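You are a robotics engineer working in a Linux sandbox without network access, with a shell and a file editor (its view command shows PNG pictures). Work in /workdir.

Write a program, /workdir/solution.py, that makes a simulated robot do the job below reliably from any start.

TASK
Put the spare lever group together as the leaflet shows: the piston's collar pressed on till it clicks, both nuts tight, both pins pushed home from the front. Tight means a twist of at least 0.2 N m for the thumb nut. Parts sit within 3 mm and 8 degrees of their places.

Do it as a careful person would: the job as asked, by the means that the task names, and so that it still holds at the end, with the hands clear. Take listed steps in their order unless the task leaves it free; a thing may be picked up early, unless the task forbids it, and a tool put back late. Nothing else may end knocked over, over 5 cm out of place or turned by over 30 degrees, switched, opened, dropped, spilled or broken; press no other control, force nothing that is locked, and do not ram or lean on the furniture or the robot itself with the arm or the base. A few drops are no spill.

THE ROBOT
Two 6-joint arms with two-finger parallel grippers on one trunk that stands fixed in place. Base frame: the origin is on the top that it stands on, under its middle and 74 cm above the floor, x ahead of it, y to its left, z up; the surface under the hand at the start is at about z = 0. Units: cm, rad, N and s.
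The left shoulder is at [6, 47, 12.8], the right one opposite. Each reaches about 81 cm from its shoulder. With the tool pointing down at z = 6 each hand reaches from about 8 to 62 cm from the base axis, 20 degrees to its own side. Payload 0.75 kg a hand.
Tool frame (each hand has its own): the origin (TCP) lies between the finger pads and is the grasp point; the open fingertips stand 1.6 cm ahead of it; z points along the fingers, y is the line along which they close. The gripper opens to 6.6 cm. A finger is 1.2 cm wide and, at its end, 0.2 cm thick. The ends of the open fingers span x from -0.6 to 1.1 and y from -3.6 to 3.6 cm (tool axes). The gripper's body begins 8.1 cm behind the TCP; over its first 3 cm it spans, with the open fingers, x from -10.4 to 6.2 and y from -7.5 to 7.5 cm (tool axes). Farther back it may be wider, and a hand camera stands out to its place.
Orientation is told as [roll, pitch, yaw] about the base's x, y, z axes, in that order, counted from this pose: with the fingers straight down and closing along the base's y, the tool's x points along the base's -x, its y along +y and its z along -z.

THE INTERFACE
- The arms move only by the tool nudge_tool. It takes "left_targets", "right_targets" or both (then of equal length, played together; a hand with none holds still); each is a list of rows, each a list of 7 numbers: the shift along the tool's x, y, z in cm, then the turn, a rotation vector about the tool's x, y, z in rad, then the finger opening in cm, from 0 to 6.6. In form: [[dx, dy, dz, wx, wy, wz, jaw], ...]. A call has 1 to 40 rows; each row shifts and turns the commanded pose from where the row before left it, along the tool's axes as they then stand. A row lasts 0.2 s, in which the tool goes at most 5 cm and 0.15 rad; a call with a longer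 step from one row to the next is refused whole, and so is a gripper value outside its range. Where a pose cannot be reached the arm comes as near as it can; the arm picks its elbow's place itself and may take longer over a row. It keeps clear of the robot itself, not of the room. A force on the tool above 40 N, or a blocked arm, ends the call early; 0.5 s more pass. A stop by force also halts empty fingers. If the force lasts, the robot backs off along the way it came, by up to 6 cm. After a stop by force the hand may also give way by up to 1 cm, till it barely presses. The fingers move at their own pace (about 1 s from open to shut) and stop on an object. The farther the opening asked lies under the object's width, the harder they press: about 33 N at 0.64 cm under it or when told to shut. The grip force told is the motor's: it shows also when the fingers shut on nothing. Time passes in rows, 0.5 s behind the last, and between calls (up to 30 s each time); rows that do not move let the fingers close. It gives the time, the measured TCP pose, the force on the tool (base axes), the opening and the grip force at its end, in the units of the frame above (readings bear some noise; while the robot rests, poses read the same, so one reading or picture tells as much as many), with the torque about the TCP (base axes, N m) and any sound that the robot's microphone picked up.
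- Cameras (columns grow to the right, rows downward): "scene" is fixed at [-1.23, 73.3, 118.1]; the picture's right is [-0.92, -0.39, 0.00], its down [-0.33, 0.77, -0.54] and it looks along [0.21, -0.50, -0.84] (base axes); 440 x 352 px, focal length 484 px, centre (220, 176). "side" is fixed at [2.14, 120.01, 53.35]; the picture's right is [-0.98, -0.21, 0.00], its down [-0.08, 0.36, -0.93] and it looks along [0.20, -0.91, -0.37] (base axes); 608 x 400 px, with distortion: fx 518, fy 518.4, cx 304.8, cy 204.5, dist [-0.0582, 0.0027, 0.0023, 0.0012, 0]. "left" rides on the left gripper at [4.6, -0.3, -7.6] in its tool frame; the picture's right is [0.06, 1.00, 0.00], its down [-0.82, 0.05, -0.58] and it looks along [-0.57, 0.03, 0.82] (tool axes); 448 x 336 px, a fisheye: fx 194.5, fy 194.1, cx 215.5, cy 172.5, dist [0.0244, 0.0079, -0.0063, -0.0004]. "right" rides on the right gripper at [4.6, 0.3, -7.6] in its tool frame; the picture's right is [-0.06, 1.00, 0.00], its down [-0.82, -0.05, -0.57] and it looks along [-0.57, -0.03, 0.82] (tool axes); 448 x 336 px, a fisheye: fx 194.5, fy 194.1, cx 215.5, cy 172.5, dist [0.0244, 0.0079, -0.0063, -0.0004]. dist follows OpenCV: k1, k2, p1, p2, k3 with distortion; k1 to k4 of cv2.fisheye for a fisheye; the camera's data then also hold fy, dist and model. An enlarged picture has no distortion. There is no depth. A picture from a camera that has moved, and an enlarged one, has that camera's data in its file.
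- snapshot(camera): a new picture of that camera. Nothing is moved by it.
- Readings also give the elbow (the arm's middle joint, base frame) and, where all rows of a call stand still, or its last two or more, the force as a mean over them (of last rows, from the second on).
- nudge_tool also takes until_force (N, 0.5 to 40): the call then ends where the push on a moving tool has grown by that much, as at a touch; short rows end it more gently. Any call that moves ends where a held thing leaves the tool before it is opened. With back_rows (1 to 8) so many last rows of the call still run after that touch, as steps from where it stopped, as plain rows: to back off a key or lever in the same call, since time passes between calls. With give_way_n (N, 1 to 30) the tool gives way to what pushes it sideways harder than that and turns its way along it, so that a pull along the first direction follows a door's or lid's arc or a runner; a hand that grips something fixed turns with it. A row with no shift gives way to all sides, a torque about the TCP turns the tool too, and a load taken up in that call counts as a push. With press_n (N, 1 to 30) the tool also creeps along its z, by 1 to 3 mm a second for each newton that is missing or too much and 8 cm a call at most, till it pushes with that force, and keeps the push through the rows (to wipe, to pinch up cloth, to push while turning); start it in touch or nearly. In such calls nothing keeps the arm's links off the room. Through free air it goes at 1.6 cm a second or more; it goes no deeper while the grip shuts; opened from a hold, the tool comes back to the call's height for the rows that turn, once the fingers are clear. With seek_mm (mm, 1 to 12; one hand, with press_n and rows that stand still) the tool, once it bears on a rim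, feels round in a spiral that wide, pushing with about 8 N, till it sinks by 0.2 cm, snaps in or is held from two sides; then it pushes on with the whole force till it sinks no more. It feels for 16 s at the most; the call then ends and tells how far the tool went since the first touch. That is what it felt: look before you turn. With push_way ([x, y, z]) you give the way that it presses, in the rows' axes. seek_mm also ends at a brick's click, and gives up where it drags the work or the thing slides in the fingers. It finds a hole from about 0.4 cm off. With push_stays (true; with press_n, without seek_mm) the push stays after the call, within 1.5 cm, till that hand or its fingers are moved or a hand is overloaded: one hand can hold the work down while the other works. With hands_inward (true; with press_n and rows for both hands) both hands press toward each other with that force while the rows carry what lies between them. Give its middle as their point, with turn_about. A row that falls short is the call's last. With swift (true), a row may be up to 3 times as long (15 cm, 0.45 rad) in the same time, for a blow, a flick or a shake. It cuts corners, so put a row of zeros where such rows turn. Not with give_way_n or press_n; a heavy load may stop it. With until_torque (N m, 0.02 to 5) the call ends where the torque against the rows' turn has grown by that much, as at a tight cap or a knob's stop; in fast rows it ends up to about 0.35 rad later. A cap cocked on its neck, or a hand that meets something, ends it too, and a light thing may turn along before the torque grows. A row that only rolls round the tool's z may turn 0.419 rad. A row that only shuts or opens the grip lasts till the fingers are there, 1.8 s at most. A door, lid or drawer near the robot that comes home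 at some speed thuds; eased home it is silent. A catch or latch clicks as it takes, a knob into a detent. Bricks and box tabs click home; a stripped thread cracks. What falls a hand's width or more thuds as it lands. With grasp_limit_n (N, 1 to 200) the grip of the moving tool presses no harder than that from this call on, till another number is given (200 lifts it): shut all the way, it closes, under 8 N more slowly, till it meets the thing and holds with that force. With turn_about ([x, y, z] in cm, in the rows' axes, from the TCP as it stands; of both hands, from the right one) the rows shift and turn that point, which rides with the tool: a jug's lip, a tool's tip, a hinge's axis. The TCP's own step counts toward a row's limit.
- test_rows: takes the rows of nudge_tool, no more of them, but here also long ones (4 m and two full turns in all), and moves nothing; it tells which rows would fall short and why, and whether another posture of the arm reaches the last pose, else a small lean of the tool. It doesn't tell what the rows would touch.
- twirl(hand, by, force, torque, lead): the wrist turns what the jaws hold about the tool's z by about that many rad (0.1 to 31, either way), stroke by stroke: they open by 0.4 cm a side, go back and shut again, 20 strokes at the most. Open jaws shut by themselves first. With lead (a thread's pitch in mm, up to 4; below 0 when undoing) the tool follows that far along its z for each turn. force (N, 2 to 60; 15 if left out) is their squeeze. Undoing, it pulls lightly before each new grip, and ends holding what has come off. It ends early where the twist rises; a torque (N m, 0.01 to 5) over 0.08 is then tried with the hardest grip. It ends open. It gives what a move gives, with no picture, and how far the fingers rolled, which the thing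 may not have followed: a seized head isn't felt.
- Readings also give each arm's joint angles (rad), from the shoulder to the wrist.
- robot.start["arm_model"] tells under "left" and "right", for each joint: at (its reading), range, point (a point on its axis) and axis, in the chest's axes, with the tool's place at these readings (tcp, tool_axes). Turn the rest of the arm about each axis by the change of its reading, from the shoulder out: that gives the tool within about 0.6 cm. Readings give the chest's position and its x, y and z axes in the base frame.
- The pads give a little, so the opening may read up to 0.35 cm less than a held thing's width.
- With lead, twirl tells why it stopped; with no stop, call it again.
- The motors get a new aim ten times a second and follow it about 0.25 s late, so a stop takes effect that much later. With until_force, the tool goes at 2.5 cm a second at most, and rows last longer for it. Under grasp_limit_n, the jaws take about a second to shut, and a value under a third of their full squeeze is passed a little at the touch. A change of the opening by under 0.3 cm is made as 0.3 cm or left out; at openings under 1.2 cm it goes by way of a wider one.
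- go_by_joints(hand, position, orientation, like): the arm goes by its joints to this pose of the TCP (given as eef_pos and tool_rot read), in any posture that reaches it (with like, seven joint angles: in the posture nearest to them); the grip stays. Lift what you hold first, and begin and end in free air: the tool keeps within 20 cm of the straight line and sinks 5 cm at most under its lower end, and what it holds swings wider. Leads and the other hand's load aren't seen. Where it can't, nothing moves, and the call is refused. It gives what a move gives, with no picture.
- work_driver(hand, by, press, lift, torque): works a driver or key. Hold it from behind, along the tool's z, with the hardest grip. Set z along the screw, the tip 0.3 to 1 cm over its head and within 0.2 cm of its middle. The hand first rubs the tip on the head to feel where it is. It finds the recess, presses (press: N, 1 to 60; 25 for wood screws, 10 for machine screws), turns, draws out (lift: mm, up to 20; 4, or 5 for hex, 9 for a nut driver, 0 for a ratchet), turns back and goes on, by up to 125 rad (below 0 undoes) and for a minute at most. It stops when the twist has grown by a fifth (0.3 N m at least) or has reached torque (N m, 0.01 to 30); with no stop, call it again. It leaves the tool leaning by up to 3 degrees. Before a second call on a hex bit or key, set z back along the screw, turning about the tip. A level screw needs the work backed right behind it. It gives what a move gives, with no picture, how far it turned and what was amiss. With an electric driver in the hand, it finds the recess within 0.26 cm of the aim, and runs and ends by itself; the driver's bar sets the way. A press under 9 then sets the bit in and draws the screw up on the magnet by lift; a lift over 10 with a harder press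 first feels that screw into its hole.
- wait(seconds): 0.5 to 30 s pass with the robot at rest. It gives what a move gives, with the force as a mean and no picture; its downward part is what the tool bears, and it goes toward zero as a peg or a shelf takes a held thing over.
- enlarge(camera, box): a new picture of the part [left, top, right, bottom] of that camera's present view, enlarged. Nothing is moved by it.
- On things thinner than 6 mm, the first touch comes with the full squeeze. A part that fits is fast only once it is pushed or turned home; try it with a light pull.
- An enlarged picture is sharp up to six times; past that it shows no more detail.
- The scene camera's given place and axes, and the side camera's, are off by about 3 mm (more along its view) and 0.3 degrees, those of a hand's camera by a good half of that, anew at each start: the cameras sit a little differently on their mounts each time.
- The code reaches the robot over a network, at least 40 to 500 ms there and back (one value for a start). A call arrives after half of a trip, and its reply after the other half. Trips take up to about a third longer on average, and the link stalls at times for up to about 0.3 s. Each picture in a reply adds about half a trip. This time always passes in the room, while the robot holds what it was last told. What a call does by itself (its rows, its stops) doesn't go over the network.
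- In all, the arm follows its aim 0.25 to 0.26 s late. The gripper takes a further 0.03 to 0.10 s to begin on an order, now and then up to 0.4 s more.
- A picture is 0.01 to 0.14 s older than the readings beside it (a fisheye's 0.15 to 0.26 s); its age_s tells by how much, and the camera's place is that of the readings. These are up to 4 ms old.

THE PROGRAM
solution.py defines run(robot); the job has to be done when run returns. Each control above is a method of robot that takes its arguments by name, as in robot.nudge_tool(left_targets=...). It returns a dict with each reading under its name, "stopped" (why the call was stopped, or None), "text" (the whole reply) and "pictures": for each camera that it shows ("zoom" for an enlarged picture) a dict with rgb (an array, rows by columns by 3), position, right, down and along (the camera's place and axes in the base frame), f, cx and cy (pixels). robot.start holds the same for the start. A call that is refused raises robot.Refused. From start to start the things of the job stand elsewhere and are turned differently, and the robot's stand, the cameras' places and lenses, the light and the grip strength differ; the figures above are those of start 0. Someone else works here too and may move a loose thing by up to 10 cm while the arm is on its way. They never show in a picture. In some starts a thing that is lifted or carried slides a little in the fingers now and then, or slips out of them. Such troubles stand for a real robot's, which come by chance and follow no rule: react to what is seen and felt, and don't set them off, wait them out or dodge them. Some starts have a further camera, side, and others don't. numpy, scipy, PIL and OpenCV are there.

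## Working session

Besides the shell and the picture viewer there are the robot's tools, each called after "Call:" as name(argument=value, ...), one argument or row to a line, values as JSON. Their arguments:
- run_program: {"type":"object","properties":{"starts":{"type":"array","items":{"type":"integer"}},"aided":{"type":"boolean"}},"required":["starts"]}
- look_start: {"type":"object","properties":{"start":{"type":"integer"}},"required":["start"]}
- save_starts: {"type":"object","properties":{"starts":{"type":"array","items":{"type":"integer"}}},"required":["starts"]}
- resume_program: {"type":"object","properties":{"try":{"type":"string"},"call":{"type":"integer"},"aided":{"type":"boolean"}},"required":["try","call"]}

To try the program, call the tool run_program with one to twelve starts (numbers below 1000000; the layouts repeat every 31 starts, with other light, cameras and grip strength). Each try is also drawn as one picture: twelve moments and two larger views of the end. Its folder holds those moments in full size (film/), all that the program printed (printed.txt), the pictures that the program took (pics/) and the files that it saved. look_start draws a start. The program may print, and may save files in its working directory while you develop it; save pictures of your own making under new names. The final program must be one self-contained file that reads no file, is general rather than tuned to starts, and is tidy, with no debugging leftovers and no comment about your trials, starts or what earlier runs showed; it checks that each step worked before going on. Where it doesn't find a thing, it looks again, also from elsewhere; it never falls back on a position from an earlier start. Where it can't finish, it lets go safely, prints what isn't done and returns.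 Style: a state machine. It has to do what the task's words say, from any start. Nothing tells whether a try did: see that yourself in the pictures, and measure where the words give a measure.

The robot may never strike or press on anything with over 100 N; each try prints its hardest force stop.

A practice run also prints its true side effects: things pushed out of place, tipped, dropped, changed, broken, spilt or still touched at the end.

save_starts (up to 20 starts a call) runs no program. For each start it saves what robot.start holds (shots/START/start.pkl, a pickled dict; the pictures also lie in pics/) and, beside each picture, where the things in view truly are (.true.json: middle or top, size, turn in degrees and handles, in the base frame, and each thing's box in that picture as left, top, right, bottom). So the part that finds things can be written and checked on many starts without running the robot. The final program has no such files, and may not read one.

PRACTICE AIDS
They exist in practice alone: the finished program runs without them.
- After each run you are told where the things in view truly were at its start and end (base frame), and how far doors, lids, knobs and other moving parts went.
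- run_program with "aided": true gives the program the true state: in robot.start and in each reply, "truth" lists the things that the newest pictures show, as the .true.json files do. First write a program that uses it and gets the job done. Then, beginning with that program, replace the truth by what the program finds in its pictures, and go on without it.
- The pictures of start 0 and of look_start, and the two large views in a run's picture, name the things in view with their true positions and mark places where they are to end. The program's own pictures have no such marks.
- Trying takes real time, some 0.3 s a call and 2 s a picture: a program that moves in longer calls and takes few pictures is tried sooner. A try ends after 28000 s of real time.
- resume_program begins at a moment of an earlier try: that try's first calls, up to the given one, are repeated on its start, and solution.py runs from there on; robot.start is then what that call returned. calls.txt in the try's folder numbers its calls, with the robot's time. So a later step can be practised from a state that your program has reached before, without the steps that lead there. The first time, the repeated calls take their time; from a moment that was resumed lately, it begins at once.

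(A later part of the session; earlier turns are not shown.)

Call:
run_program(
  starts=[252,253,254,255,256,257,258,259,260,261,262,263],
  aided=true,
)

```text
start 252: the program ran to its end; ended at 398 s after 430 calls; force stops 0; side effects: none; picture: runs/069_start252/film.png
truly, at the start (base frame, cm): spare group head middle [30.5, 7.2, 7.9], turned -99.0 degrees; cylinder liner middle [44.3, 16.4, 3.2], turned -71.0 degrees; piston middle [49.2, 34.8, 6.4], turned -64.0 degrees; piston seal middle [23.7, 31.1, 0.4], turned 146.0 degrees; piston seal middle [17.0, 0.6, 0.4], turned -157.0 degrees; spacer ring middle [45.0, 5.6, 0.4], turned 44.0 degrees; cylinder cover middle [27.8, -16.8, 2.3], turned -109.0 degrees; hand lever middle [36.5, -26.8, 3.9], turned -109.0 degrees; cross pin middle [27.4, -26.8, 3.4], turned -109.0 degrees; cross pin middle [25.8, -31.5, 3.4], turned -109.0 degrees; piston collar middle [32.0, 26.3, 0.8], turned 108.0 degrees; thumb nut middle [18.2, -23.1, 1.6], turned -109.0 degrees; thumb nut middle [16.3, -28.8, 1.6], turned -109.0 degrees; parts board middle [28.0, -23.8, 2.4], turned -109.0 degrees; lever group leaflet middle [62.7, -1.2, 13.3], turned -91.0 degrees; mill crank middle [41.6, 49.2, 16.3], turned -90.0 degrees
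truly, at the end (base frame, cm): spare group head middle [30.5, 7.2, 7.9], turned -99.0 degrees; cylinder liner middle [31.1, 11.2, 6.4], turned -79.0 degrees; piston middle [31.1, 11.1, 9.4], turned 81.0 degrees; piston seal middle [23.7, 31.1, 0.4], turned 146.0 degrees; piston seal middle [28.5, 5.0, 1.8], turned 133.0 degrees; spacer ring middle [45.0, 5.6, 0.4], turned 44.0 degrees; cylinder cover middle [27.8, -16.8, 2.3], turned -109.0 degrees; hand lever middle [36.5, -26.8, 3.9], turned -109.0 degrees; cross pin middle [27.4, -26.8, 3.4], turned -109.0 degrees; cross pin middle [25.8, -31.5, 3.4], turned -109.0 degrees; piston collar middle [32.0, 26.3, 0.8], turned 108.0 degrees; thumb nut middle [18.2, -23.1, 1.6], turned -109.0 degrees; thumb nut middle [16.3, -28.8, 1.6], turned -109.0 degrees; mill crank middle [41.6, 49.2, 16.3], turned -90.0 degrees; crank nut middle [41.6, 53.4, 16.3], turned -90.0 degrees; mill hopper middle [41.6, 53.4, 11.5], turned -90.0 degrees
[260] T: put the first seal on: not found: seal
[343] T: put the first seal on: not found: seal
[428] T: put the first seal on: not found: seal
[430] Not done: put the first seal on; put the spacer ring on; put the second seal on; put the collar on; press
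drops 1
calls 430 t 397.7 real 406 cpu 49

start 253: the program ran to its end; ended at 826 s after 582 calls; force stops 1, the hardest at 55 N; side effects: lg collar was dropped, not set down; lg spacer was dropped, not set down; picture: runs/069_start253/film.png
truly, at the start (base frame, cm): spare group head middle [36.8, -7.1, 7.9], turned 12.0 degrees; cylinder liner middle [37.6, 12.2, 3.2], turned 84.0 degrees; piston middle [43.6, 23.6, 6.4], turned -108.0 degrees; piston seal middle [21.6, 22.0, 0.4], turned 66.0 degrees; piston seal middle [13.9, 1.3, 0.4], turned -15.0 degrees; spacer ring middle [30.5, 26.8, 0.4], turned 137.0 degrees; cylinder cover middle [35.6, -24.0, 2.3], turned -95.0 degrees; hand lever middle [46.5, -31.5, 3.9], turned -95.0 degrees; cross pin middle [37.7, -33.7, 3.4], turned -95.0 degrees; cross pin middle [37.3, -38.7, 3.4], turned -95.0 degrees; piston collar middle [25.7, 14.2, 0.8], turned -96.0 degrees; thumb nut middle [26.0, -31.9, 1.6], turned 175.0 degrees; thumb nut middle [27.4, -38.4, 1.6], turned -95.0 degrees; crank nut middle [41.6, 43.4, 16.3], turned -90.0 degrees; mill hopper middle [41.6, 43.4, 11.5], turned -90.0 degrees; mill crank middle [41.6, 39.2, 16.3], turned -90.0 degrees
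truly, at the end (base frame, cm): spare group head middle [36.8, -7.1, 7.9], turned 12.0 degrees; cylinder liner middle [32.9, -8.0, 6.4], turned 160.0 degrees; piston middle [32.9, -8.0, 9.4], turned 12.0 degrees; piston seal middle [32.9, -8.0, 5.8], turned 161.0 degrees; piston seal middle [32.9, -8.0, 4.2], turned 99.0 degrees; spacer ring middle [32.9, -8.1, 5.0], turned -105.0 degrees; cylinder cover middle [35.6, -24.0, 2.3], turned -95.0 degrees; hand lever middle [46.5, -31.5, 3.9], turned -95.0 degrees; cross pin middle [37.7, -33.7, 3.4], turned -95.0 degrees; cross pin middle [37.3, -38.7, 3.4], turned -95.0 degrees; piston collar middle [32.9, -8.0, 7.2], turned -162.0 degrees; thumb nut middle [26.0, -31.9, 1.6], turned 175.0 degrees; thumb nut middle [27.4, -38.4, 1.6], turned -95.0 degrees; parts board middle [37.6, -30.7, 2.4], turned -95.0 degrees; lever group leaflet middle [64.2, -6.6, 13.3], turned -90.0 degrees; mill crank middle [41.6, 39.2, 16.3], turned -90.0 degrees
[497] T: put the collar on: the collar is not where it was
[543] T: put the collar on: the left arm stopped in row 11 (left hand): the force on the tool passed its limit 
[582] Not done: press the collar till it clicks; put the cover on; turn the piston rod into line; put the lever
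drops 10
calls 582 t 825.5 real 611 cpu 72

start 254: the program ran to its end; ended at 785 s after 575 calls; force stops 0; side effects: lg collar was dropped, not set down; lg spacer was dropped, not set down; picture: runs/069_start254/film.png
truly, at the start (base frame, cm): spare group head middle [23.3, -0.9, 7.9], turned -154.0 degrees; cylinder liner middle [38.3, 18.1, 3.2], turned 11.0 degrees; piston middle [42.7, 27.5, 6.4], turned -118.0 degrees; piston seal middle [15.1, 18.6, 0.4], turned 135.0 degrees; piston seal middle [41.1, -0.8, 0.4], turned 45.0 degrees; spacer ring middle [25.9, 31.8, 0.4], turned 49.0 degrees; cylinder cover middle [22.0, -18.7, 2.3], turned -96.0 degrees; hand lever middle [32.8, -26.4, 3.9], turned -96.0 degrees; cross pin middle [23.9, -28.4, 3.4], turned -96.0 degrees; cross pin middle [23.4, -33.4, 3.4], turned -96.0 degrees; piston collar middle [25.2, 15.9, 0.8], turned -120.0 degrees; thumb nut middle [14.2, -26.9, 1.6], turned -96.0 degrees; thumb nut middle [13.6, -32.9, 1.6], turned -96.0 degrees; crank nut middle [36.6, 48.4, 16.3], turned -90.0 degrees; mill crank middle [36.6, 44.2, 16.3], turned -90.0 degrees; mill hopper middle [36.6, 48.4, 11.5], turned -90.0 degrees
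truly, at the end (base frame, cm): spare group head middle [23.3, -0.9, 7.9], turned -154.0 degrees; cylinder liner middle [27.0, 0.9, 6.4], turned -143.0 degrees; piston middle [27.0, 0.9, 9.4], turned -154.0 degrees; piston seal middle [27.0, 0.9, 5.8], turned -76.0 degrees; piston seal middle [26.9, 0.8, 4.2], turned -108.0 degrees; spacer ring middle [26.9, 0.9, 5.0], turned -121.0 degrees; cylinder cover middle [22.0, -18.7, 2.3], turned -96.0 degrees; hand lever middle [32.8, -26.4, 3.9], turned -96.0 degrees; cross pin middle [23.9, -28.4, 3.4], turned -96.0 degrees; cross pin middle [23.4, -33.4, 3.4], turned -96.0 degrees; piston collar middle [26.9, 0.9, 7.2], turned -101.0 degrees; thumb nut middle [14.2, -26.9, 1.6], turned -96.0 degrees; thumb nut middle [13.6, -32.9, 1.6], turned -96.0 degrees; parts board middle [23.9, -25.4, 2.4], turned -96.0 degrees; lever group leaflet middle [58.5, -4.7, 13.3], turned -91.0 degrees; mill crank middle [36.6, 44.2, 16.3], turned -90.0 degrees
[316] T: put the spacer ring on: the spacer ring is not where it was
[575] Not done: press the collar till it clicks; put the cover on; turn the piston rod into line; put the lever
drops 12
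calls 575 t 784.6 real 575 cpu 65

start 255: the program ran to its end; ended at 499 s after 343 calls; force stops 0; side effects: none; picture: runs/069_start255/film.png
truly, at the start (base frame, cm): spare group head middle [38.2, -10.4, 7.9], turned -2.0 degrees; cylinder liner middle [20.1, -7.7, 3.2], turned 103.0 degrees; piston middle [47.6, 24.2, 6.4], turned -82.0 degrees; piston seal middle [35.1, 18.2, 0.4], turned 108.0 degrees; piston seal middle [36.8, 26.3, 0.4], turned 78.0 degrees; spacer ring middle [24.6, 9.3, 0.4], turned -165.0 degrees; cylinder cover middle [36.3, -29.2, 2.3], turned -90.0 degrees; hand lever middle [47.9, -35.7, 3.9], turned -90.0 degrees; cross pin middle [39.3, -38.6, 3.4], turned -90.0 degrees; cross pin middle [39.3, -43.6, 3.4], turned -90.0 degrees; piston collar middle [38.1, 4.8, 0.8], turned -103.0 degrees; thumb nut middle [29.1, -36.3, 1.6], turned -150.0 degrees; thumb nut middle [29.7, -46.2, 1.6], turned 47.0 degrees; crank nut middle [41.6, 43.4, 16.3], turned -90.0 degrees; mill hopper middle [41.6, 43.4, 11.5], turned -90.0 degrees; mill crank middle [41.6, 39.2, 16.3], turned -90.0 degrees
truly, at the end (base frame, cm): spare group head middle [38.2, -10.4, 7.9], turned -2.0 degrees; cylinder liner middle [34.1, -10.2, 6.4], turned 105.0 degrees; piston middle [34.1, -10.2, 9.4], turned 178.0 degrees; piston seal middle [35.1, 18.2, 0.4], turned 108.0 degrees; piston seal middle [27.8, -2.4, 1.1], turned 100.0 degrees; spacer ring middle [24.6, 9.3, 0.4], turned -165.0 degrees; cylinder cover middle [36.3, -29.2, 2.3], turned -90.0 degrees; hand lever middle [47.9, -35.7, 3.9], turned -90.0 degrees; cross pin middle [39.3, -38.6, 3.4], turned -90.0 degrees; cross pin middle [39.3, -43.6, 3.4], turned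 -90.0 degrees; piston collar middle [38.1, 4.8, 0.8], turned -103.0 degrees; thumb nut middle [29.1, -36.3, 1.6], turned -150.0 degrees; thumb nut middle [29.7, -46.2, 1.6], turned 47.0 degrees; crank nut middle [41.6, 43.4, 16.3], turned -90.0 degrees; mill crank middle [41.6, 39.2, 16.3], turned -90.0 degrees; mill hopper middle [41.6, 43.4, 11.5], turned -90.0 degrees
[279] T: put the first seal on: the seal is not where it was
[309] T: put the first seal on: the seal is not where it was
[339] T: put the first seal on: the seal is not where it was
[343] Not done: put the first seal on; put the spacer ring on; put the second seal on; put the collar on; press
drops 2
calls 343 t 498.7 real 411 cpu 52

start 256: the program ran to its end; ended at 1115 s after 901 calls; force stops 0; side effects: lg spacer was dropped, not set down; lg collar was dropped, not set down; picture: runs/069_start256/film.png
truly, at the start (base frame, cm): spare group head middle [31.2, -7.7, 7.9], turned -160.0 degrees; cylinder liner middle [23.8, 7.9, 3.2], turned -17.0 degrees; piston middle [44.5, 10.3, 6.4], turned 38.0 degrees; piston seal middle [27.3, 19.4, 0.4], turned -98.0 degrees; piston seal middle [23.2, 28.7, 0.4], turned -137.0 degrees; spacer ring middle [45.8, 28.9, 0.4], turned 135.0 degrees; cylinder cover middle [31.4, -28.0, 2.3], turned -94.0 degrees; hand lever middle [42.4, -35.3, 3.9], turned -94.0 degrees; cross pin middle [33.6, -37.7, 3.4], turned -94.0 degrees; cross pin middle [33.3, -42.6, 3.4], turned -94.0 degrees; piston collar middle [32.5, 12.3, 0.8], turned -111.0 degrees; thumb nut middle [23.8, -36.5, 1.6], turned -94.0 degrees; thumb nut middle [23.4, -42.5, 1.6], turned -94.0 degrees; crank nut middle [41.6, 43.4, 16.3], turned -90.0 degrees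; mill crank middle [41.6, 39.2, 16.3], turned -90.0 degrees; mill hopper middle [41.6, 43.4, 11.5], turned -90.0 degrees
truly, at the end (base frame, cm): spare group head middle [31.2, -7.7, 7.9], turned -160.0 degrees; cylinder liner middle [34.9, -6.2, 6.4], turned -24.0 degrees; piston middle [34.9, -6.2, 9.4], turned 20.0 degrees; cylinder cover middle [31.4, -28.0, 2.3], turned -94.0 degrees; hand lever middle [42.4, -35.3, 3.9], turned -94.0 degrees; cross pin middle [33.6, -37.7, 3.4], turned -94.0 degrees; cross pin middle [33.3, -42.6, 3.4], turned -94.0 degrees; piston collar middle [39.0, 8.6, 0.8], turned -52.0 degrees; thumb nut middle [23.8, -36.5, 1.6], turned -94.0 degrees; thumb nut middle [23.4, -42.5, 1.6], turned -94.0 degrees; crank nut middle [41.6, 43.4, 16.3], turned -90.0 degrees; mill crank middle [41.6, 39.2, 16.3], turned -90.0 degrees; mill hopper middle [41.6, 43.4, 11.5], turned -90.0 degrees; ring burr middle [41.6, 43.4, 8.0], turned -90.0 degrees; cone burr middle [41.6, 43.4, 8.6], turned -90.0 degrees; scrap tray middle [26.6, 50.4, 1.0], turned -90.0 degrees
[166] T: put the first seal on: the left arm fell short
[233] T: put the first seal on: the seal is not where it was
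[438] T: put the second seal on: the seal is not where it was
[679] T: put the collar on: not found: collar
[788] T: put the collar on: not found: collar
[899] T: put the collar on: not found: collar
[901] Not done: put the collar on; press the collar till it clicks; put the cover on; turn the piston rod into 
drops 12
calls 901 t 1114.9 real 817 cpu 130

start 257: the program ran to its end; ended at 980 s after 751 calls; force stops 0; side effects: lg spacer was dropped, not set down; lg collar was dropped, not set down; picture: runs/069_start257/film.png
truly, at the start (base frame, cm): spare group head middle [32.7, -6.7, 7.9], turned -84.0 degrees; cylinder liner middle [19.4, 9.4, 3.2], turned 123.0 degrees; piston middle [39.7, 23.3, 6.4], turned -118.0 degrees; piston seal middle [19.2, -1.9, 0.4], turned -154.0 degrees; piston seal middle [10.3, 25.7, 0.4], turned -172.0 degrees; spacer ring middle [48.1, -1.4, 0.4], turned 65.0 degrees; cylinder cover middle [30.1, -25.4, 2.3], turned -89.0 degrees; hand lever middle [41.7, -31.7, 3.9], turned -89.0 degrees; cross pin middle [33.2, -34.8, 3.4], turned -89.0 degrees; cross pin middle [33.3, -39.8, 3.4], turned -89.0 degrees; piston collar middle [37.6, 8.9, 0.8], turned -92.0 degrees; thumb nut middle [23.3, -34.5, 1.6], turned -89.0 degrees; thumb nut middle [23.4, -40.5, 1.6], turned -89.0 degrees; crank nut middle [41.6, 43.4, 16.3], turned -90.0 degrees; mill hopper middle [41.6, 43.4, 11.5], turned -90.0 degrees; mill crank middle [41.6, 39.2, 16.3], turned -90.0 degrees
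truly, at the end (base frame, cm): spare group head middle [32.7, -6.7, 7.9], turned -84.0 degrees; cylinder liner middle [32.4, -2.8, 6.4], turned 95.0 degrees; piston middle [32.3, -2.7, 9.4], turned 96.0 degrees; piston seal middle [26.7, -3.3, 9.6], turned -96.0 degrees; cylinder cover middle [30.1, -25.4, 2.3], turned -89.0 degrees; hand lever middle [41.7, -31.7, 3.9], turned -89.0 degrees; cross pin middle [33.2, -34.8, 3.4], turned -89.0 degrees; cross pin middle [33.3, -39.8, 3.4], turned -89.0 degrees; piston collar middle [37.3, 5.0, 1.7], turned -93.0 degrees; thumb nut middle [23.3, -34.5, 1.6], turned -89.0 degrees; thumb nut middle [23.4, -40.5, 1.6], turned -89.0 degrees; crank nut middle [41.6, 43.4, 16.3], turned -90.0 degrees; mill crank middle [41.6, 39.2, 16.3], turned -90.0 degrees; mill hopper middle [41.6, 43.4, 11.5], turned -90.0 degrees; ring burr middle [41.6, 43.4, 8.0], turned -90.0 degrees; cone burr middle [41.6, 43.4, 8.6], turned -90.0 degrees
[583] T: put the collar on: not found: collar
[664] T: put the collar on: not found: collar
[749] T: put the collar on: not found: collar
[751] Not done: put the collar on; press the collar till it clicks; put the cover on; turn the piston rod into 
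drops 11
calls 751 t 980.3 real 774 cpu 131

start 258: the program ran to its end; ended at 880 s after 773 calls; force stops 0; side effects: lg spacer was dropped, not set down; lg collar was dropped, not set down; picture: runs/069_start258/film.png
truly, at the start (base frame, cm): spare group head middle [36.3, 4.2, 7.9], turned -90.0 degrees; cylinder liner middle [44.6, 23.1, 3.2], turned 109.0 degrees; piston middle [44.7, 34.3, 6.4], turned -83.0 degrees; piston seal middle [13.1, 35.5, 0.4], turned -31.0 degrees; piston seal middle [23.8, 10.5, 0.4], turned -175.0 degrees; spacer ring middle [22.0, 21.5, 0.4], turned 154.0 degrees; cylinder cover middle [30.3, -17.8, 2.3], turned -111.0 degrees; hand lever middle [38.6, -28.2, 3.9], turned -111.0 degrees; cross pin middle [29.5, -27.7, 3.4], turned -111.0 degrees; cross pin middle [27.7, -32.4, 3.4], turned -111.0 degrees; piston collar middle [33.5, 23.2, 0.8], turned -76.0 degrees; thumb nut middle [20.5, -23.6, 1.6], turned -111.0 degrees; thumb nut middle [18.8, -30.2, 1.6], turned -149.0 degrees; parts board middle [30.2, -24.8, 2.4], turned -111.0 degrees; lever group leaflet middle [64.0, 4.4, 13.3], turned -90.0 degrees
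truly, at the end (base frame, cm): spare group head middle [36.3, 4.2, 7.9], turned -90.0 degrees; cylinder liner middle [36.3, 8.2, 6.4], turned -148.0 degrees; piston middle [36.3, 8.2, 9.4], turned 90.0 degrees; cylinder cover middle [30.3, -17.8, 2.3], turned -111.0 degrees; hand lever middle [38.6, -28.2, 3.9], turned -111.0 degrees; cross pin middle [29.5, -27.7, 3.4], turned -111.0 degrees; cross pin middle [27.7, -32.4, 3.4], turned -111.0 degrees; piston collar middle [37.1, 16.3, 1.6], turned -84.0 degrees; thumb nut middle [20.5, -23.6, 1.6], turned -111.0 degrees; thumb nut middle [18.8, -30.2, 1.6], turned -149.0 degrees; mill crank middle [41.6, 49.2, 16.3], turned -90.0 degrees; crank nut middle [41.6, 53.4, 16.3], turned -90.0 degrees; mill hopper middle [41.6, 53.4, 11.5], turned -90.0 degrees; ring burr middle [41.6, 53.4, 8.0], turned -90.0 degrees; cone burr middle [41.6, 53.4, 8.6], turned -90.0 degrees; worn cone burr middle [27.6, 46.4, 2.0], turned -90.0 degrees
[229] T: put the first seal on: the seal is not where it was
[593] T: put the collar on: not found: collar
[681] T: put the collar on: not found: collar
[771] T: put the collar on: not found: collar
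[773] Not done: put the collar on; press the collar till it clicks; put the cover on; turn the piston rod into 
drops 10
calls 773 t 879.6 real 687 cpu 99

start 259: the program ran to its end; ended at 709 s after 492 calls; force stops 0; side effects: none; picture: runs/069_start259/film.png
truly, at the start (base frame, cm): spare group head middle [36.6, 6.1, 7.9], turned -93.0 degrees; cylinder liner middle [23.1, 9.8, 3.2], turned 133.0 degrees; piston middle [47.5, 33.5, 6.4], turned -79.0 degrees; piston seal middle [17.4, 31.2, 0.4], turned -158.0 degrees; piston seal middle [37.0, 33.2, 0.4], turned 134.0 degrees; spacer ring middle [49.0, 16.5, 0.4], turned 136.0 degrees; cylinder cover middle [31.5, -17.6, 2.3], turned -121.0 degrees; hand lever middle [37.9, -29.2, 3.9], turned -121.0 degrees; cross pin middle [29.1, -27.2, 3.4], turned -121.0 degrees; cross pin middle [26.5, -31.5, 3.4], turned -121.0 degrees; piston collar middle [27.3, 26.7, 0.8], turned -60.0 degrees; thumb nut middle [20.9, -21.7, 1.6], turned -121.0 degrees; thumb nut middle [17.2, -28.3, 1.6], turned -85.0 degrees; parts board middle [30.3, -24.5, 2.4], turned -121.0 degrees; lever group leaflet middle [64.1, 1.7, 13.3], turned -89.0 degrees
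truly, at the end (base frame, cm): spare group head middle [36.6, 6.1, 7.9], turned -93.0 degrees; cylinder liner middle [36.8, 10.1, 6.4], turned 132.0 degrees; piston middle [36.7, 10.1, 9.4], turned 87.0 degrees; piston seal middle [31.8, 18.0, 1.2], turned -126.0 degrees; piston seal middle [37.0, 33.2, 0.4], turned 134.0 degrees; spacer ring middle [49.0, 16.5, 0.4], turned 136.0 degrees; cylinder cover middle [31.5, -17.6, 2.3], turned -121.0 degrees; hand lever middle [37.9, -29.2, 3.9], turned -121.0 degrees; cross pin middle [29.1, -27.2, 3.4], turned -121.0 degrees; cross pin middle [26.5, -31.5, 3.4], turned -121.0 degrees; piston collar middle [27.3, 26.7, 0.8], turned -60.0 degrees; thumb nut middle [20.9, -21.7, 1.6], turned -121.0 degrees; thumb nut middle [17.2, -28.3, 1.6], turned -85.0 degrees; mill crank middle [41.6, 49.2, 16.3], turned -90.0 degrees; crank nut middle [41.6, 53.4, 16.3], turned -90.0 degrees; mill hopper middle [41.6, 53.4, 11.5], turned -90.0 degrees
[293] T: put the first seal on: not found: seal
[391] T: put the first seal on: not found: seal
[490] T: put the first seal on: not found: seal
[492] Not done: put the first seal on; put the spacer ring on; put the second seal on; put the collar on; press
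drops 2
calls 492 t 708.5 real 541 cpu 67

start 260: the program ran to its end; ended at 441 s after 474 calls; force stops 0; side effects: none; picture: runs/069_start260/film.png
truly, at the start (base frame, cm): spare group head middle [39.3, 6.4, 7.9], turned -74.0 degrees; cylinder liner middle [29.6, 23.5, 3.2], turned 173.0 degrees; piston middle [46.1, 31.8, 6.4], turned -139.0 degrees; piston seal middle [29.0, 37.8, 0.4], turned 118.0 degrees; piston seal middle [9.7, 15.1, 0.4], turned 73.0 degrees; spacer ring middle [24.2, 12.1, 0.4], turned -131.0 degrees; cylinder cover middle [28.6, -12.9, 2.3], turned -91.0 degrees; hand lever middle [40.0, -19.7, 3.9], turned -91.0 degrees; cross pin middle [31.4, -22.5, 3.4], turned -91.0 degrees; cross pin middle [31.3, -27.5, 3.4], turned -91.0 degrees; piston collar middle [40.7, 24.3, 0.8], turned -97.0 degrees; thumb nut middle [20.0, -21.4, 1.6], turned 146.0 degrees; thumb nut middle [21.4, -27.8, 1.6], turned -91.0 degrees; parts board middle [31.0, -19.5, 2.4], turned -91.0 degrees; mill crank middle [41.6, 49.2, 16.3], turned -90.0 degrees; lever group leaflet middle [62.0, 0.5, 13.3], turned -85.0 degrees
truly, at the end (base frame, cm): spare group head middle [39.3, 6.4, 7.9], turned -74.0 degrees; cylinder liner middle [38.1, 10.2, 6.4], turned 145.0 degrees; piston middle [38.1, 10.1, 9.4], turned 105.0 degrees; piston seal middle [29.0, 37.8, 0.4], turned 118.0 degrees; piston seal middle [34.1, 8.7, 9.8], turned 86.0 degrees; spacer ring middle [24.2, 12.1, 0.4], turned -131.0 degrees; cylinder cover middle [28.6, -12.9, 2.3], turned -91.0 degrees; hand lever middle [40.0, -19.7, 3.9], turned -91.0 degrees; cross pin middle [31.4, -22.5, 3.4], turned -91.0 degrees; cross pin middle [31.3, -27.5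, 3.4], turned -91.0 degrees; piston collar middle [40.7, 24.3, 0.8], turned -97.0 degrees; thumb nut middle [20.0, -21.4, 1.6], turned 146.0 degrees; thumb nut middle [21.4, -27.8, 1.6], turned -91.0 degrees; mill crank middle [41.6, 49.2, 16.3], turned -90.0 degrees; crank nut middle [41.6, 53.4, 16.3], turned -90.0 degrees; mill hopper middle [41.6, 53.4, 11.5], turned -90.0 degrees
[292] T: put the first seal on: not found: seal
[380] T: put the first seal on: not found: seal
[472] T: put the first seal on: not found: seal
[474] Not done: put the first seal on; put the spacer ring on; put the second seal on; put the collar on; press
drops 2
calls 474 t 440.9 real 467 cpu 60

start 261: the program ran to its end; ended at 708 s after 630 calls; force stops 0; side effects: none; picture: runs/069_start261/film.png
truly, at the start (base frame, cm): spare group head middle [40.4, -1.2, 7.9], turned -140.0 degrees; cylinder liner middle [20.6, 3.1, 3.2], turned -57.0 degrees; piston middle [47.5, 25.6, 6.4], turned -84.0 degrees; piston seal middle [38.3, 35.8, 0.4], turned -99.0 degrees; piston seal middle [23.2, 31.4, 0.4], turned 175.0 degrees; spacer ring middle [46.4, 17.0, 0.4], turned 76.0 degrees; cylinder cover middle [24.3, -21.4, 2.3], turned -95.0 degrees; hand lever middle [35.2, -28.9, 3.9], turned -95.0 degrees; cross pin middle [26.4, -31.1, 3.4], turned -95.0 degrees; cross pin middle [26.0, -36.1, 3.4], turned -95.0 degrees; piston collar middle [35.0, 19.5, 0.8], turned 141.0 degrees; thumb nut middle [16.6, -29.8, 1.6], turned -95.0 degrees; thumb nut middle [16.1, -35.8, 1.6], turned -95.0 degrees; parts board middle [26.2, -28.0, 2.4], turned -95.0 degrees; lever group leaflet middle [63.9, -1.7, 13.3], turned -90.0 degrees; mill crank middle [41.6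, 44.2, 16.3], turned -90.0 degrees
truly, at the end (base frame, cm): spare group head middle [40.4, -1.2, 7.9], turned -140.0 degrees; cylinder liner middle [43.4, 1.5, 6.4], turned -30.0 degrees; piston middle [43.4, 1.5, 9.4], turned -139.0 degrees; piston seal middle [38.3, 35.8, 0.4], turned -99.0 degrees; spacer ring middle [34.3, 18.7, 1.5], turned 111.0 degrees; cylinder cover middle [24.3, -21.4, 2.3], turned -95.0 degrees; hand lever middle [35.2, -28.9, 3.9], turned -95.0 degrees; cross pin middle [26.4, -31.1, 3.4], turned -95.0 degrees; cross pin middle [26.0, -36.1, 3.4], turned -95.0 degrees; piston collar middle [35.0, 19.5, 0.8], turned 141.0 degrees; thumb nut middle [16.6, -29.8, 1.6], turned -95.0 degrees; thumb nut middle [16.1, -35.8, 1.6], turned -95.0 degrees; crank nut middle [41.6, 48.4, 16.3], turned -90.0 degrees; mill crank middle [41.6, 44.2, 16.3], turned -90.0 degrees; mill hopper middle [41.6, 48.4, 11.5], turned -90.0 degrees; ring burr middle [41.6, 48.4, 8.0], turned -90.0 degrees
[410] T: put the spacer ring on: not found: spacer ring
[518] T: put the spacer ring on: not found: spacer ring
[628] T: put the spacer ring on: not found: spacer ring
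[630] Not done: put the spacer ring on; put the second seal on; put the collar on; press the collar till it cli
drops 5
calls 630 t 707.7 real 613 cpu 94

start 262: the program ran to its end; ended at 1140 s after 717 calls; force stops 0; side effects: lg spacer was dropped, not set down; picture: runs/069_start262/film.png
truly, at the start (base frame, cm): spare group head middle [26.9, -8.4, 7.9], turned 7.0 degrees; cylinder liner middle [41.6, 5.4, 3.2], turned -69.0 degrees; piston middle [34.1, 23.3, 6.4], turned -94.0 degrees; piston seal middle [14.0, 16.2, 0.4], turned 80.0 degrees; piston seal middle [36.1, 15.5, 0.4], turned 126.0 degrees; spacer ring middle [46.5, -4.4, 0.4], turned -24.0 degrees; cylinder cover middle [27.6, -29.9, 2.3], turned -68.0 degrees; hand lever middle [40.7, -31.7, 3.9], turned -68.0 degrees; cross pin middle [33.9, -37.6, 3.4], turned -68.0 degrees; cross pin middle [35.8, -42.3, 3.4], turned -68.0 degrees; piston collar middle [45.0, 15.2, 0.8], turned -96.0 degrees; thumb nut middle [23.8, -39.6, 1.6], turned 154.0 degrees; thumb nut middle [26.8, -46.5, 1.6], turned -68.0 degrees; crank nut middle [41.6, 43.4, 16.3], turned -90.0 degrees; mill crank middle [41.6, 39.2, 16.3], turned -90.0 degrees; mill hopper middle [41.6, 43.4, 11.5], turned -90.0 degrees
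truly, at the end (base frame, cm): spare group head middle [26.9, -8.4, 7.9], turned 7.0 degrees; cylinder liner middle [23.0, -8.9, 6.4], turned 2.0 degrees; piston middle [23.0, -8.8, 9.4], turned -173.0 degrees; piston seal middle [6.6, 30.2, 2.3], turned 49.0 degrees; cylinder cover middle [27.6, -29.9, 2.3], turned -68.0 degrees; hand lever middle [40.7, -31.7, 3.9], turned -68.0 degrees; cross pin middle [33.9, -37.6, 3.4], turned -68.0 degrees; cross pin middle [35.8, -42.3, 3.4], turned -68.0 degrees; piston collar middle [45.0, 15.2, 0.8], turned -96.0 degrees; thumb nut middle [23.8, -39.6, 1.6], turned 154.0 degrees; thumb nut middle [26.8, -46.5, 1.6], turned -68.0 degrees; crank nut middle [41.6, 43.4, 16.3], turned -90.0 degrees; mill crank middle [41.6, 39.2, 16.3], turned -90.0 degrees; mill hopper middle [41.6, 43.4, 11.5], turned -90.0 degrees; ring burr middle [41.6, 43.4, 8.0], turned -90.0 degrees; cone burr middle [41.6, 43.4, 8.6], turned -90.0 degrees
[272] T: put the spacer ring on: the spacer ring is not where it was
[512] T: put the second seal on: not found: seal
[614] T: put the second seal on: not found: seal
[715] T: put the second seal on: not found: seal
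[717] Not done: put the second seal on; put the collar on; press the collar till it clicks; put the cover on; t
drops 7
calls 717 t 1139.9 real 710 cpu 83

start 263: the program ran to its end; ended at 886 s after 525 calls; force stops 0; side effects: lg spacer was dropped, not set down; picture: runs/069_start263/film.png
truly, at the start (base frame, cm): spare group head middle [35.7, -1.4, 7.9], turned -88.0 degrees; cylinder liner middle [27.9, 24.9, 3.2], turned -58.0 degrees; piston middle [45.2, 23.5, 6.4], turned 54.0 degrees; piston seal middle [45.0, 14.8, 0.4], turned -47.0 degrees; piston seal middle [45.8, -7.1, 0.4], turned 91.0 degrees; spacer ring middle [30.4, 16.0, 0.4], turned -74.0 degrees; cylinder cover middle [34.5, -23.1, 2.3], turned -92.0 degrees; hand lever middle [45.7, -30.1, 3.9], turned -92.0 degrees; cross pin middle [36.9, -32.7, 3.4], turned -92.0 degrees; cross pin middle [36.7, -37.7, 3.4], turned -92.0 degrees; piston collar middle [46.7, 4.3, 0.8], turned -103.0 degrees; thumb nut middle [27.1, -31.8, 1.6], turned -92.0 degrees; thumb nut middle [26.0, -39.6, 1.6], turned -146.0 degrees; crank nut middle [41.6, 43.4, 16.3], turned -90.0 degrees; mill crank middle [41.6, 39.2, 16.3], turned -90.0 degrees; mill hopper middle [41.6, 43.4, 11.5], turned -90.0 degrees
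truly, at the end (base frame, cm): spare group head middle [35.7, -1.4, 7.9], turned -88.0 degrees; cylinder liner middle [35.4, 2.6, 6.4], turned -86.0 degrees; piston middle [35.4, 2.5, 9.4], turned -88.0 degrees; piston seal middle [35.4, 2.6, 5.8], turned 100.0 degrees; cylinder cover middle [34.5, -23.1, 2.3], turned -92.0 degrees; hand lever middle [45.7, -30.1, 3.9], turned -92.0 degrees; cross pin middle [36.9, -32.7, 3.4], turned -92.0 degrees; cross pin middle [36.7, -37.7, 3.4], turned -92.0 degrees; piston collar middle [35.4, 2.5, 7.2], turned -104.0 degrees; thumb nut middle [27.1, -31.8, 1.6], turned -92.0 degrees; thumb nut middle [26.0, -39.6, 1.6], turned -146.0 degrees; lever group leaflet middle [62.4, -10.1, 13.3], turned -90.0 degrees; mill crank middle [41.6, 39.2, 16.3], turned -90.0 degrees; parts board middle [36.7, -29.7, 2.4], turned -92.0 degrees; worn cone burr middle [27.6, 36.4, 2.0], turned -90.0 degrees; crank nut middle [41.6, 43.4, 16.3], turned -90.0 degrees
[525] Not done: press the collar till it clicks; put the cover on; turn the piston rod into line; put the lever
drops 9
calls 525 t 885.7 real 583 cpu 57
```

```bash
cd /workdir; for s in 252 253 254 255 256 257 258 259 260 261 262 263; do echo == $s; grep -a -E "FELL|DROPPED" runs/069_start$s/log.txt | cut -c1-210 | awk '/DROPPED/{k=$0; sub(/.*DROPPED/,"",k)} /FELL/{s=$0; sub(/.*FELL/,"",s); print k, "|", s}' | sed 's/  */ /g' | cut -c1-200; done
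```

```text
== 252
 seal 16 [34.28 10.31 20.96] | seal LOST calls 90 [([23.7, 31.1, 0.4], 0, [-18.5, -10.9, 0.3]), ([28.5, 5.0, 1.8], 180, [6.5, -2.0, 1.8])]
== 253
 seal 7 [15.03 1.93 19.73] | seal found calls 8 [([21.6, 22.0, 0.4], 0, [-5.7, 31.7, 0.4]), ([13.6, 2.3, 0.4], 0, [-17.6, 14.1, 0.4])]
 seal 11 [20.61 1.62 20.3 ] | seal found calls 8 [([21.6, 22.0, 0.4], 0, [-5.7, 31.7, 0.4]), ([16.9, 2.0, 0.4], 180, [-14.4, 13.1, 0.4])]
 seal 5 [17.66 2.6 17.7 ] | seal found calls 7 [([21.6, 22.0, 0.4], 0, [-5.7, 31.7, 0.4]), ([16.6, 2.7, 0.4], 180, [-14.6, 13.9, 0.4])]
 spacer ring 8 [32.11 25.76 19.04] | spacer ring found calls 7 [([30.4, 26.9, 0.4], 0, [3.9, 34.8, 0.5])]
 spacer ring 11 [24.26 28.9 21.14] | spacer ring found calls 7 [([23.0, 31.1, 0.4], 0, [-2.5, 40.4, 0.5])]
 spacer ring 19 [23.6 23.67 20.76] | spacer ring found calls 7 [([24.0, 27.5, 0.4], 0, [-2.3, 36.7, 0.4])]
 seal 15 [18.97 26.74 21.16] | seal found calls 6 [([15.6, 31.4, 0.4], 180, [-9.8, 41.9, 0.4]), ([32.9, -8.0, 4.2], 180, [-0.8, -0.2, 4.2])]
 seal 21 [22.51 18.57 21.12] | seal found calls 10 [([19.2, 23.6, 0.4], 180, [-7.8, 33.5, 0.4]), ([32.9, -8.0, 4.2], 180, [-0.8, -0.2, 4.2])]
 seal 8 [18.94 25.35 19.92] | seal found calls 6 [([17.1, 22.8, 0.4], 180, [-10.0, 33.2, 0.4]), ([32.9, -8.0, 4.2], 180, [-0.8, -0.2, 4.2])]
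 collar 19 [35.16 -5.1 21.79] | collar found calls 11 [([31.7, -0.3, 0.8], 0, [-0.5, 7.6, 0.8])]
== 254
 seal 9 [38.72 -0.51 19.84] | seal found calls 9 [([15.1, 18.6, 0.4], 0, [3.5, -21.3, 0.3]), ([39.9, -3.5, 0.4], 180, [-9.0, 9.4, 0.4])]
 seal 9 [38.85 -2.51 19.69] | seal found calls 7 [([15.1, 18.6, 0.4], 0, [3.6, -21.3, 0.3]), ([39.4, -4.5, 0.4], 180, [-8.0, 10.1, 0.4])]
 seal 8 [39.6 -3.87 19.82] | seal found calls 7 [([15.1, 18.6, 0.4], 0, [3.6, -21.3, 0.3]), ([38.7, -4.1, 0.4], 180, [-7.5, 9.5, 0.4])]
 spacer ring 20 [30.82 6.91 22.34] | spacer ring found calls 9 [([29.5, 13.3, 0.4], 0, [-6.8, -10.3, 0.3])]
 spacer ring 12 [24.58 19.52 21.94] | spacer ring found calls 8 [([23.5, 19.9, 0.6], 5, [-4.2, -18.9, 0.5])]
 spacer ring 5 [24.54 19.74 18.91] | spacer ring found calls 6 [([23.8, 19.4, 0.6], 6, [-4.3, -18.3, 0.5])]
 seal 5 [16.08 18.33 17.32] | seal found calls 6 [([15.1, 17.9, 0.4], 0, [4.1, -20.7, 0.3]), ([27.0, 0.8, 4.2], 180, [0.8, -0.1, 4.2])]
 seal 20 [29.65 2.4 21.23] | seal found calls 10 [([22.3, 10.6, 0.4], 180, [0.8, -11.0, 0.3]), ([27.0, 0.8, 4.2], 180, [0.8, -0.1, 4.2])]
 seal 6 [21.05 17.74 19.14] | seal found calls 7 [([22.1, 13.3, 0.6], 174, [-0.2, -13.5, 0.5]), ([27.0, 0.8, 4.2], 180, [0.8, -0.1, 4.2])]
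 collar 13 [29.47 8.58 21.68] | collar found calls 8 [([26.6, 14.0, 0.8], 0, [-4.7, -12.1, 0.7])]
 collar 13 [30.57 4.13 21.8 ] | collar found calls 9 [([26.8, 11.5, 0.8], 0, [-3.8, -9.8, 0.8])]
 collar 21 [24.23 15.26 20.22] | collar found calls 8 [([22.3, 15.4, 0.8], 0, [-1.4, -15.3, 0.7])]
== 255
 seal 17 [18.79 0.45 19.74] | seal found calls 8 [([35.1, 18.2, 0.4], 0, [-0.2, 28.8, 0.4]), ([18.4, 0.5, 0.4], 0, [-15.9, 10.2, 0.4])]
 seal 14 [30.74 -5.53 20.67] | seal found calls 17 [([35.1, 18.2, 0.4], 0, [-0.2, 28.8, 0.4]), ([27.8, -2.4, 1.1], 162, [-6.4, 7.8, 1.1])]
== 256
 seal 11 [23.76 24.49 22.81] | seal found calls 6 [([23.6, 23.0, 0.4], 180, [0.7, -31.5, 0.4]), ([23.2, 28.7, 0.4], 0, [-1.0, -37.0, 0.4])]
 seal 8 [22.71 24.28 20.2 ] | seal found calls 6 [([25.8, 23.2, 0.4], 180, [-1.4, -30.9, 0.4]), ([23.2, 28.7, 0.4], 0, [-1.0, -37.0, 0.4])]
 seal 14 [21.88 27.79 21.39] | seal found calls 26 [([19.6, 29.3, 0.9], 167, [2.1, -38.8, 0.9]), ([23.2, 28.7, 0.4], 0, [-1.0, -37.0, 0.4])]
 spacer ring 19 [43.57 16.93 21.02] | spacer ring found calls 9 [([41.2, 15.4, 0.4], 0, [-13.0, -18.2, 0.5])]
 spacer ring 8 [41.03 14.78 19.72] | spacer ring found calls 6 [([41.8, 15.3, 0.4], 0, [-13.5, -17.9, 0.5])]
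 spacer ring 14 [40.43 1.69 20.6 ] | spacer ring found calls 19 [([40.5, 10.3, 0.4], 0, [-10.5, -13.7, 0.5])]
 seal 22 [28.15 17.39 21.51] | seal found calls 10 [([25.2, 21.2, 0.4], 180, [-0.2, -29.3, 0.5])]
 seal 7 [25.93 20.01 19.49] | seal found calls 6 [([22.2, 19.8, 0.4], 0, [3.2, -29.1, 0.5])]
 seal 11 [13.7 27.87 20.65] | seal found calls 6 [([17.4, 25.8, 0.4], 180, [5.5, -36.4, 0.5])]
 collar 8 [33.25 11.03 20.18] | collar found calls 10 [([32.2, 13.3, 0.8], 0, [-3.9, -19.5, 0.8])]
 collar 14 [37.62 -0.92 22.32] | collar found calls 10 [([35.1, 8.2, 0.8], 0, [-4.8, -13.7, 0.8])]
 collar 9 [31.09 12.54 21.75] | collar LOST calls 116 [([39.0, 8.6, 0.8], 180, [-8.5, -12.7, 0.8])]
== 257
 seal 5 [18.93 -1.64 17.49] | seal found calls 8 [([19.3, -1.4, 0.4], 0, [-2.7, -12.5, 0.4]), ([10.3, 25.7, 0.4], 0, [-30.5, -18.7, 0.4])]
 seal 15 [19.37 -9.34 22.92] | seal found calls 11 [([8.9, -9.5, 0.4], 180, [4.4, -23.6, 0.4]), ([10.3, 25.7, 0.4], 0, [-30.5, -18.7, 0.4])]
 seal 23 [33.3 -3.47 20.66] | seal found calls 14 [([28.1, -3.2, 9.8], 172, [-0.0, -3.8, 9.7]), ([10.3, 25.7, 0.4], 0, [-30.5, -18.8, 0.4])]
 spacer ring 11 [36.65 -2.57 21.44] | spacer ring found calls 8 [([45.1, -1.5, 0.4], 0, [-0.1, 13.3, 0.3])]
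 spacer ring 13 [41.02 -2.22 20.11] | spacer ring found calls 7 [([44.7, -0.3, 0.4], 0, [-1.4, 13.0, 0.3])]
 spacer ring 5 [44.43 0.58 17.35] | spacer ring found calls 6 [([44.8, -0.9, 0.4], 0, [-0.7, 13.0, 0.3])]
 seal 21 [15.54 14.01 19.49] | seal found calls 10 [([26.7, -3.3, 9.6], 180, [-0.1, -5.3, 9.5]), ([11.5, 19.3, 0.4], 180, [-24.1, -18.3, 0.3])]
 seal 10 [ 9.56 27.1 20.23] | seal found calls 8 [([26.7, -3.3, 9.6], 180, [-0.2, -5.3, 9.5]), ([12.8, 19.6, 0.4], 0, [-24.3, -17.0, 0.3])]
 seal 13 [11.01 26.02 20.37] | seal found calls 8 [([26.7, -3.3, 9.6], 180, [-0.2, -5.3, 9.5]), ([15.3, 28.3, 0.4], 180, [-32.8, -13.6, 0.3])]
 collar 10 [36.86 2.94 21.25] | collar found calls 11 [([37.7, 8.8, 0.8], 0, [-11.2, 6.7, 0.7])]
 collar 12 [35.38 -1.93 21.96] | collar LOST calls 84 [([37.3, 5.0, 1.7], 27, [-7.4, 5.9, 1.6])]
== 258
 seal 8 [23.04 13.47 20.46] | seal found calls 6 [([13.1, 35.5, 0.4], 0, [-27.1, -23.9, 0.4]), ([24.1, 10.5, 0.4], 0, [-2.3, -12.5, 0.4])]
 seal 14 [24.76 9.97 19.3 ] | seal found calls 7 [([13.1, 35.5, 0.4], 0, [-27.1, -23.9, 0.4]), ([24.9, 9.8, 0.4], 0, [-1.6, -11.7, 0.4])]
 seal 18 [23.69 16.64 19.85] | seal found calls 8 [([13.1, 35.5, 0.4], 0, [-27.2, -23.9, 0.4]), ([23.4, 17.4, 0.8], 170, [-9.2, -13.4, 0.8])]
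 spacer ring 18 [39.36 8.13 20.88] | spacer ring found calls 10 [([27.0, 8.8, 0.4], 0, [-0.6, -9.7, 0.4])]
 spacer ring 15 [22.81 18.82 20.26] | spacer ring found calls 8 [([22.4, 18.7, 0.4], 0, [-10.4, -14.4, 0.4])]
 spacer ring 12 [29.98 12.97 21.58] | spacer ring found calls 8 [([24.0, 17.0, 0.4], 0, [-8.7, -12.9, 0.4])]
 seal 7 [15.87 32.26 19.6 ] | seal found calls 9 [([14.2, 30.8, 0.4], 180, [-22.4, -22.8, 0.4]), ([36.3, 8.2, 4.2], 180, [-0.1, -0.5, 4.2])]
 seal 21 [23.06 18.82 22.42] | seal found calls 10 [([19.5, 23.0, 0.4], 0, [-14.6, -17.4, 0.4]), ([36.3, 8.2, 4.2], 180, [-0.0, -0.4, 4.2])]
 seal 10 [22.05 20.45 20.53] | seal found calls 6 [([19.4, 23.0, 0.4], 0, [-14.6, -17.5, 0.4]), ([36.3, 8.2, 4.2], 180, [-0.0, -0.5, 4.2])]
 collar 14 [39.67 9.75 22.09] | collar LOST calls 97 [([37.1, 16.3, 1.6], 24, [-8.1, 0.3, 1.6])]
== 259
 seal 12 [22.48 25.81 21.71] | seal found calls 7 [([19.6, 27.9, 0.4], 180, [-16.6, -18.5, 0.3]), ([37.0, 33.2, 0.4], 0, [-22.9, -1.4, 0.3])]
 seal 17 [35.48 13.29 22.16] | seal LOST calls 98 [([31.8, 18.0, 1.2], 158, [-7.4, -5.8, 1.2]), ([37.0, 33.2, 0.4], 0, [-22.9, -1.4, 0.3])]
== 260
 seal 10 [11.15 13.35 19.68] | seal found calls 6 [([29.0, 37.8, 0.4], 0, [-28.8, -1.0, 0.3]), ([9.3, 14.9, 0.4], 0, [-12.3, -26.3, 0.3])]
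 seal 23 [39.52 9.71 20.79] | seal LOST calls 93 [([29.0, 37.8, 0.4], 0, [-28.9, -0.9, 0.4]), ([34.1, 8.7, 9.8], 8, [0.5, -4.1, 9.8])]
== 261
 seal 5 [22.1 30.39 12.29] | seal found calls 6 [([38.3, 35.8, 0.4], 0, [-18.3, -29.5, 0.5]), ([20.5, 31.3, 0.4], 0, [-1.8, -37.6, 0.5])]
 seal 9 [21.24 30.33 22.2 ] | seal found calls 6 [([38.3, 35.8, 0.4], 0, [-18.3, -29.6, 0.5]), ([19.6, 29.7, 0.4], 180, [-0.1, -37.0, 0.5])]
 seal 21 [27.02 22.01 20.53] | seal found calls 9 [([38.3, 35.8, 0.4], 0, [-18.3, -29.6, 0.5]), ([23.8, 24.9, 0.4], 180, [-0.2, -30.7, 0.5])]
 spacer ring 21 [44.41 3.69 23.09] | spacer ring found calls 15 [([40.7, 10.9, 0.4], 0, [-4.1, -9.1, 0.4])]
 spacer ring 13 [36.73 15.42 23.05] | spacer ring LOST calls 114 [([34.3, 18.7, 1.5], 31, [-4.3, -19.2, 1.5])]
== 262
 seal 11 [31.96 19.7 25.04] | seal found calls 8 [([14.0, 16.2, 0.4], 0, [-5.9, 26.1, 0.5]), ([33.1, 14.7, 0.4], 0, [12.9, 22.4, 0.5])]
 seal 8 [29.16 19.18 21.12] | seal found calls 6 [([14.0, 16.2, 0.4], 0, [-5.9, 26.2, 0.5]), ([31.2, 18.2, 0.4], 0, [11.4, 26.2, 0.5])]
 seal 14 [26.89 21.38 23.48] | seal found calls 8 [([14.0, 16.2, 0.4], 0, [-5.9, 26.2, 0.5]), ([33.9, 17.5, 0.4], 180, [14.0, 25.2, 0.5])]
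 spacer ring 19 [31.51 -8.09 23.09] | spacer ring found calls 9 [([41.9, -6.8, 0.4], 0, [19.0, 0.3, 0.4])]
 spacer ring 9 [38.84 -7.62 19.46] | spacer ring found calls 7 [([40.5, -6.7, 0.4], 0, [17.6, 0.5, 0.4])]
 spacer ring 8 [38.31 -8. 20.29] | spacer ring found calls 9 [([43.4, 10.1, 0.4], 0, [22.4, 16.9, 0.5])]
 seal 22 [11.95 23.88 20.32] | seal LOST calls 107 [([6.6, 30.2, 2.3], 90, [-11.7, 41.0, 2.3])]
== 263
 seal 6 [45.79 15.76 18.94] | seal found calls 6 [([45.7, 14.4, 0.4], 0, [-11.2, 10.1, 0.4]), ([45.8, -7.1, 0.4], 0, [10.3, 9.2, 0.4])]
 seal 5 [46.51 15.15 17.69] | seal found calls 6 [([46.3, 13.9, 0.4], 0, [-10.6, 10.7, 0.4]), ([45.8, -7.1, 0.4], 0, [10.4, 9.3, 0.4])]
 seal 10 [44.87 11.22 19.94] | seal found calls 7 [([45.8, 12.4, 0.4], 0, [-9.1, 10.1, 0.4]), ([45.8, -7.1, 0.4], 0, [10.3, 9.3, 0.4])]
 spacer ring 8 [29.17 18.66 20.15] | spacer ring found calls 6 [([30.6, 15.6, 0.4], 0, [-13.0, -4.9, 0.4])]
 spacer ring 10 [26.41 19.88 20.45] | spacer ring found calls 9 [([23.9, 20.0, 0.4], 0, [-17.7, -11.4, 0.4])]
 spacer ring 23 [27.93 16.45 24.05] | spacer ring found calls 6 [([23.7, 20.3, 0.4], 0, [-18.0, -11.6, 0.4])]
 seal 11 [41.78 -0.53 20.26] | seal found calls 15 [([44.4, -5.0, 0.4], 0, [8.2, 7.9, 0.4])]
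 seal 23 [24.44 7.35 25.35] | seal found calls 10 [([19.1, 7.3, 0.4], 180, [-5.3, -16.8, 0.4])]
 seal 6 [19.53 6.3 18.87] | seal found calls 6 [([19.3, 6.7, 0.4], 180, [-4.6, -16.6, 0.4])]
```

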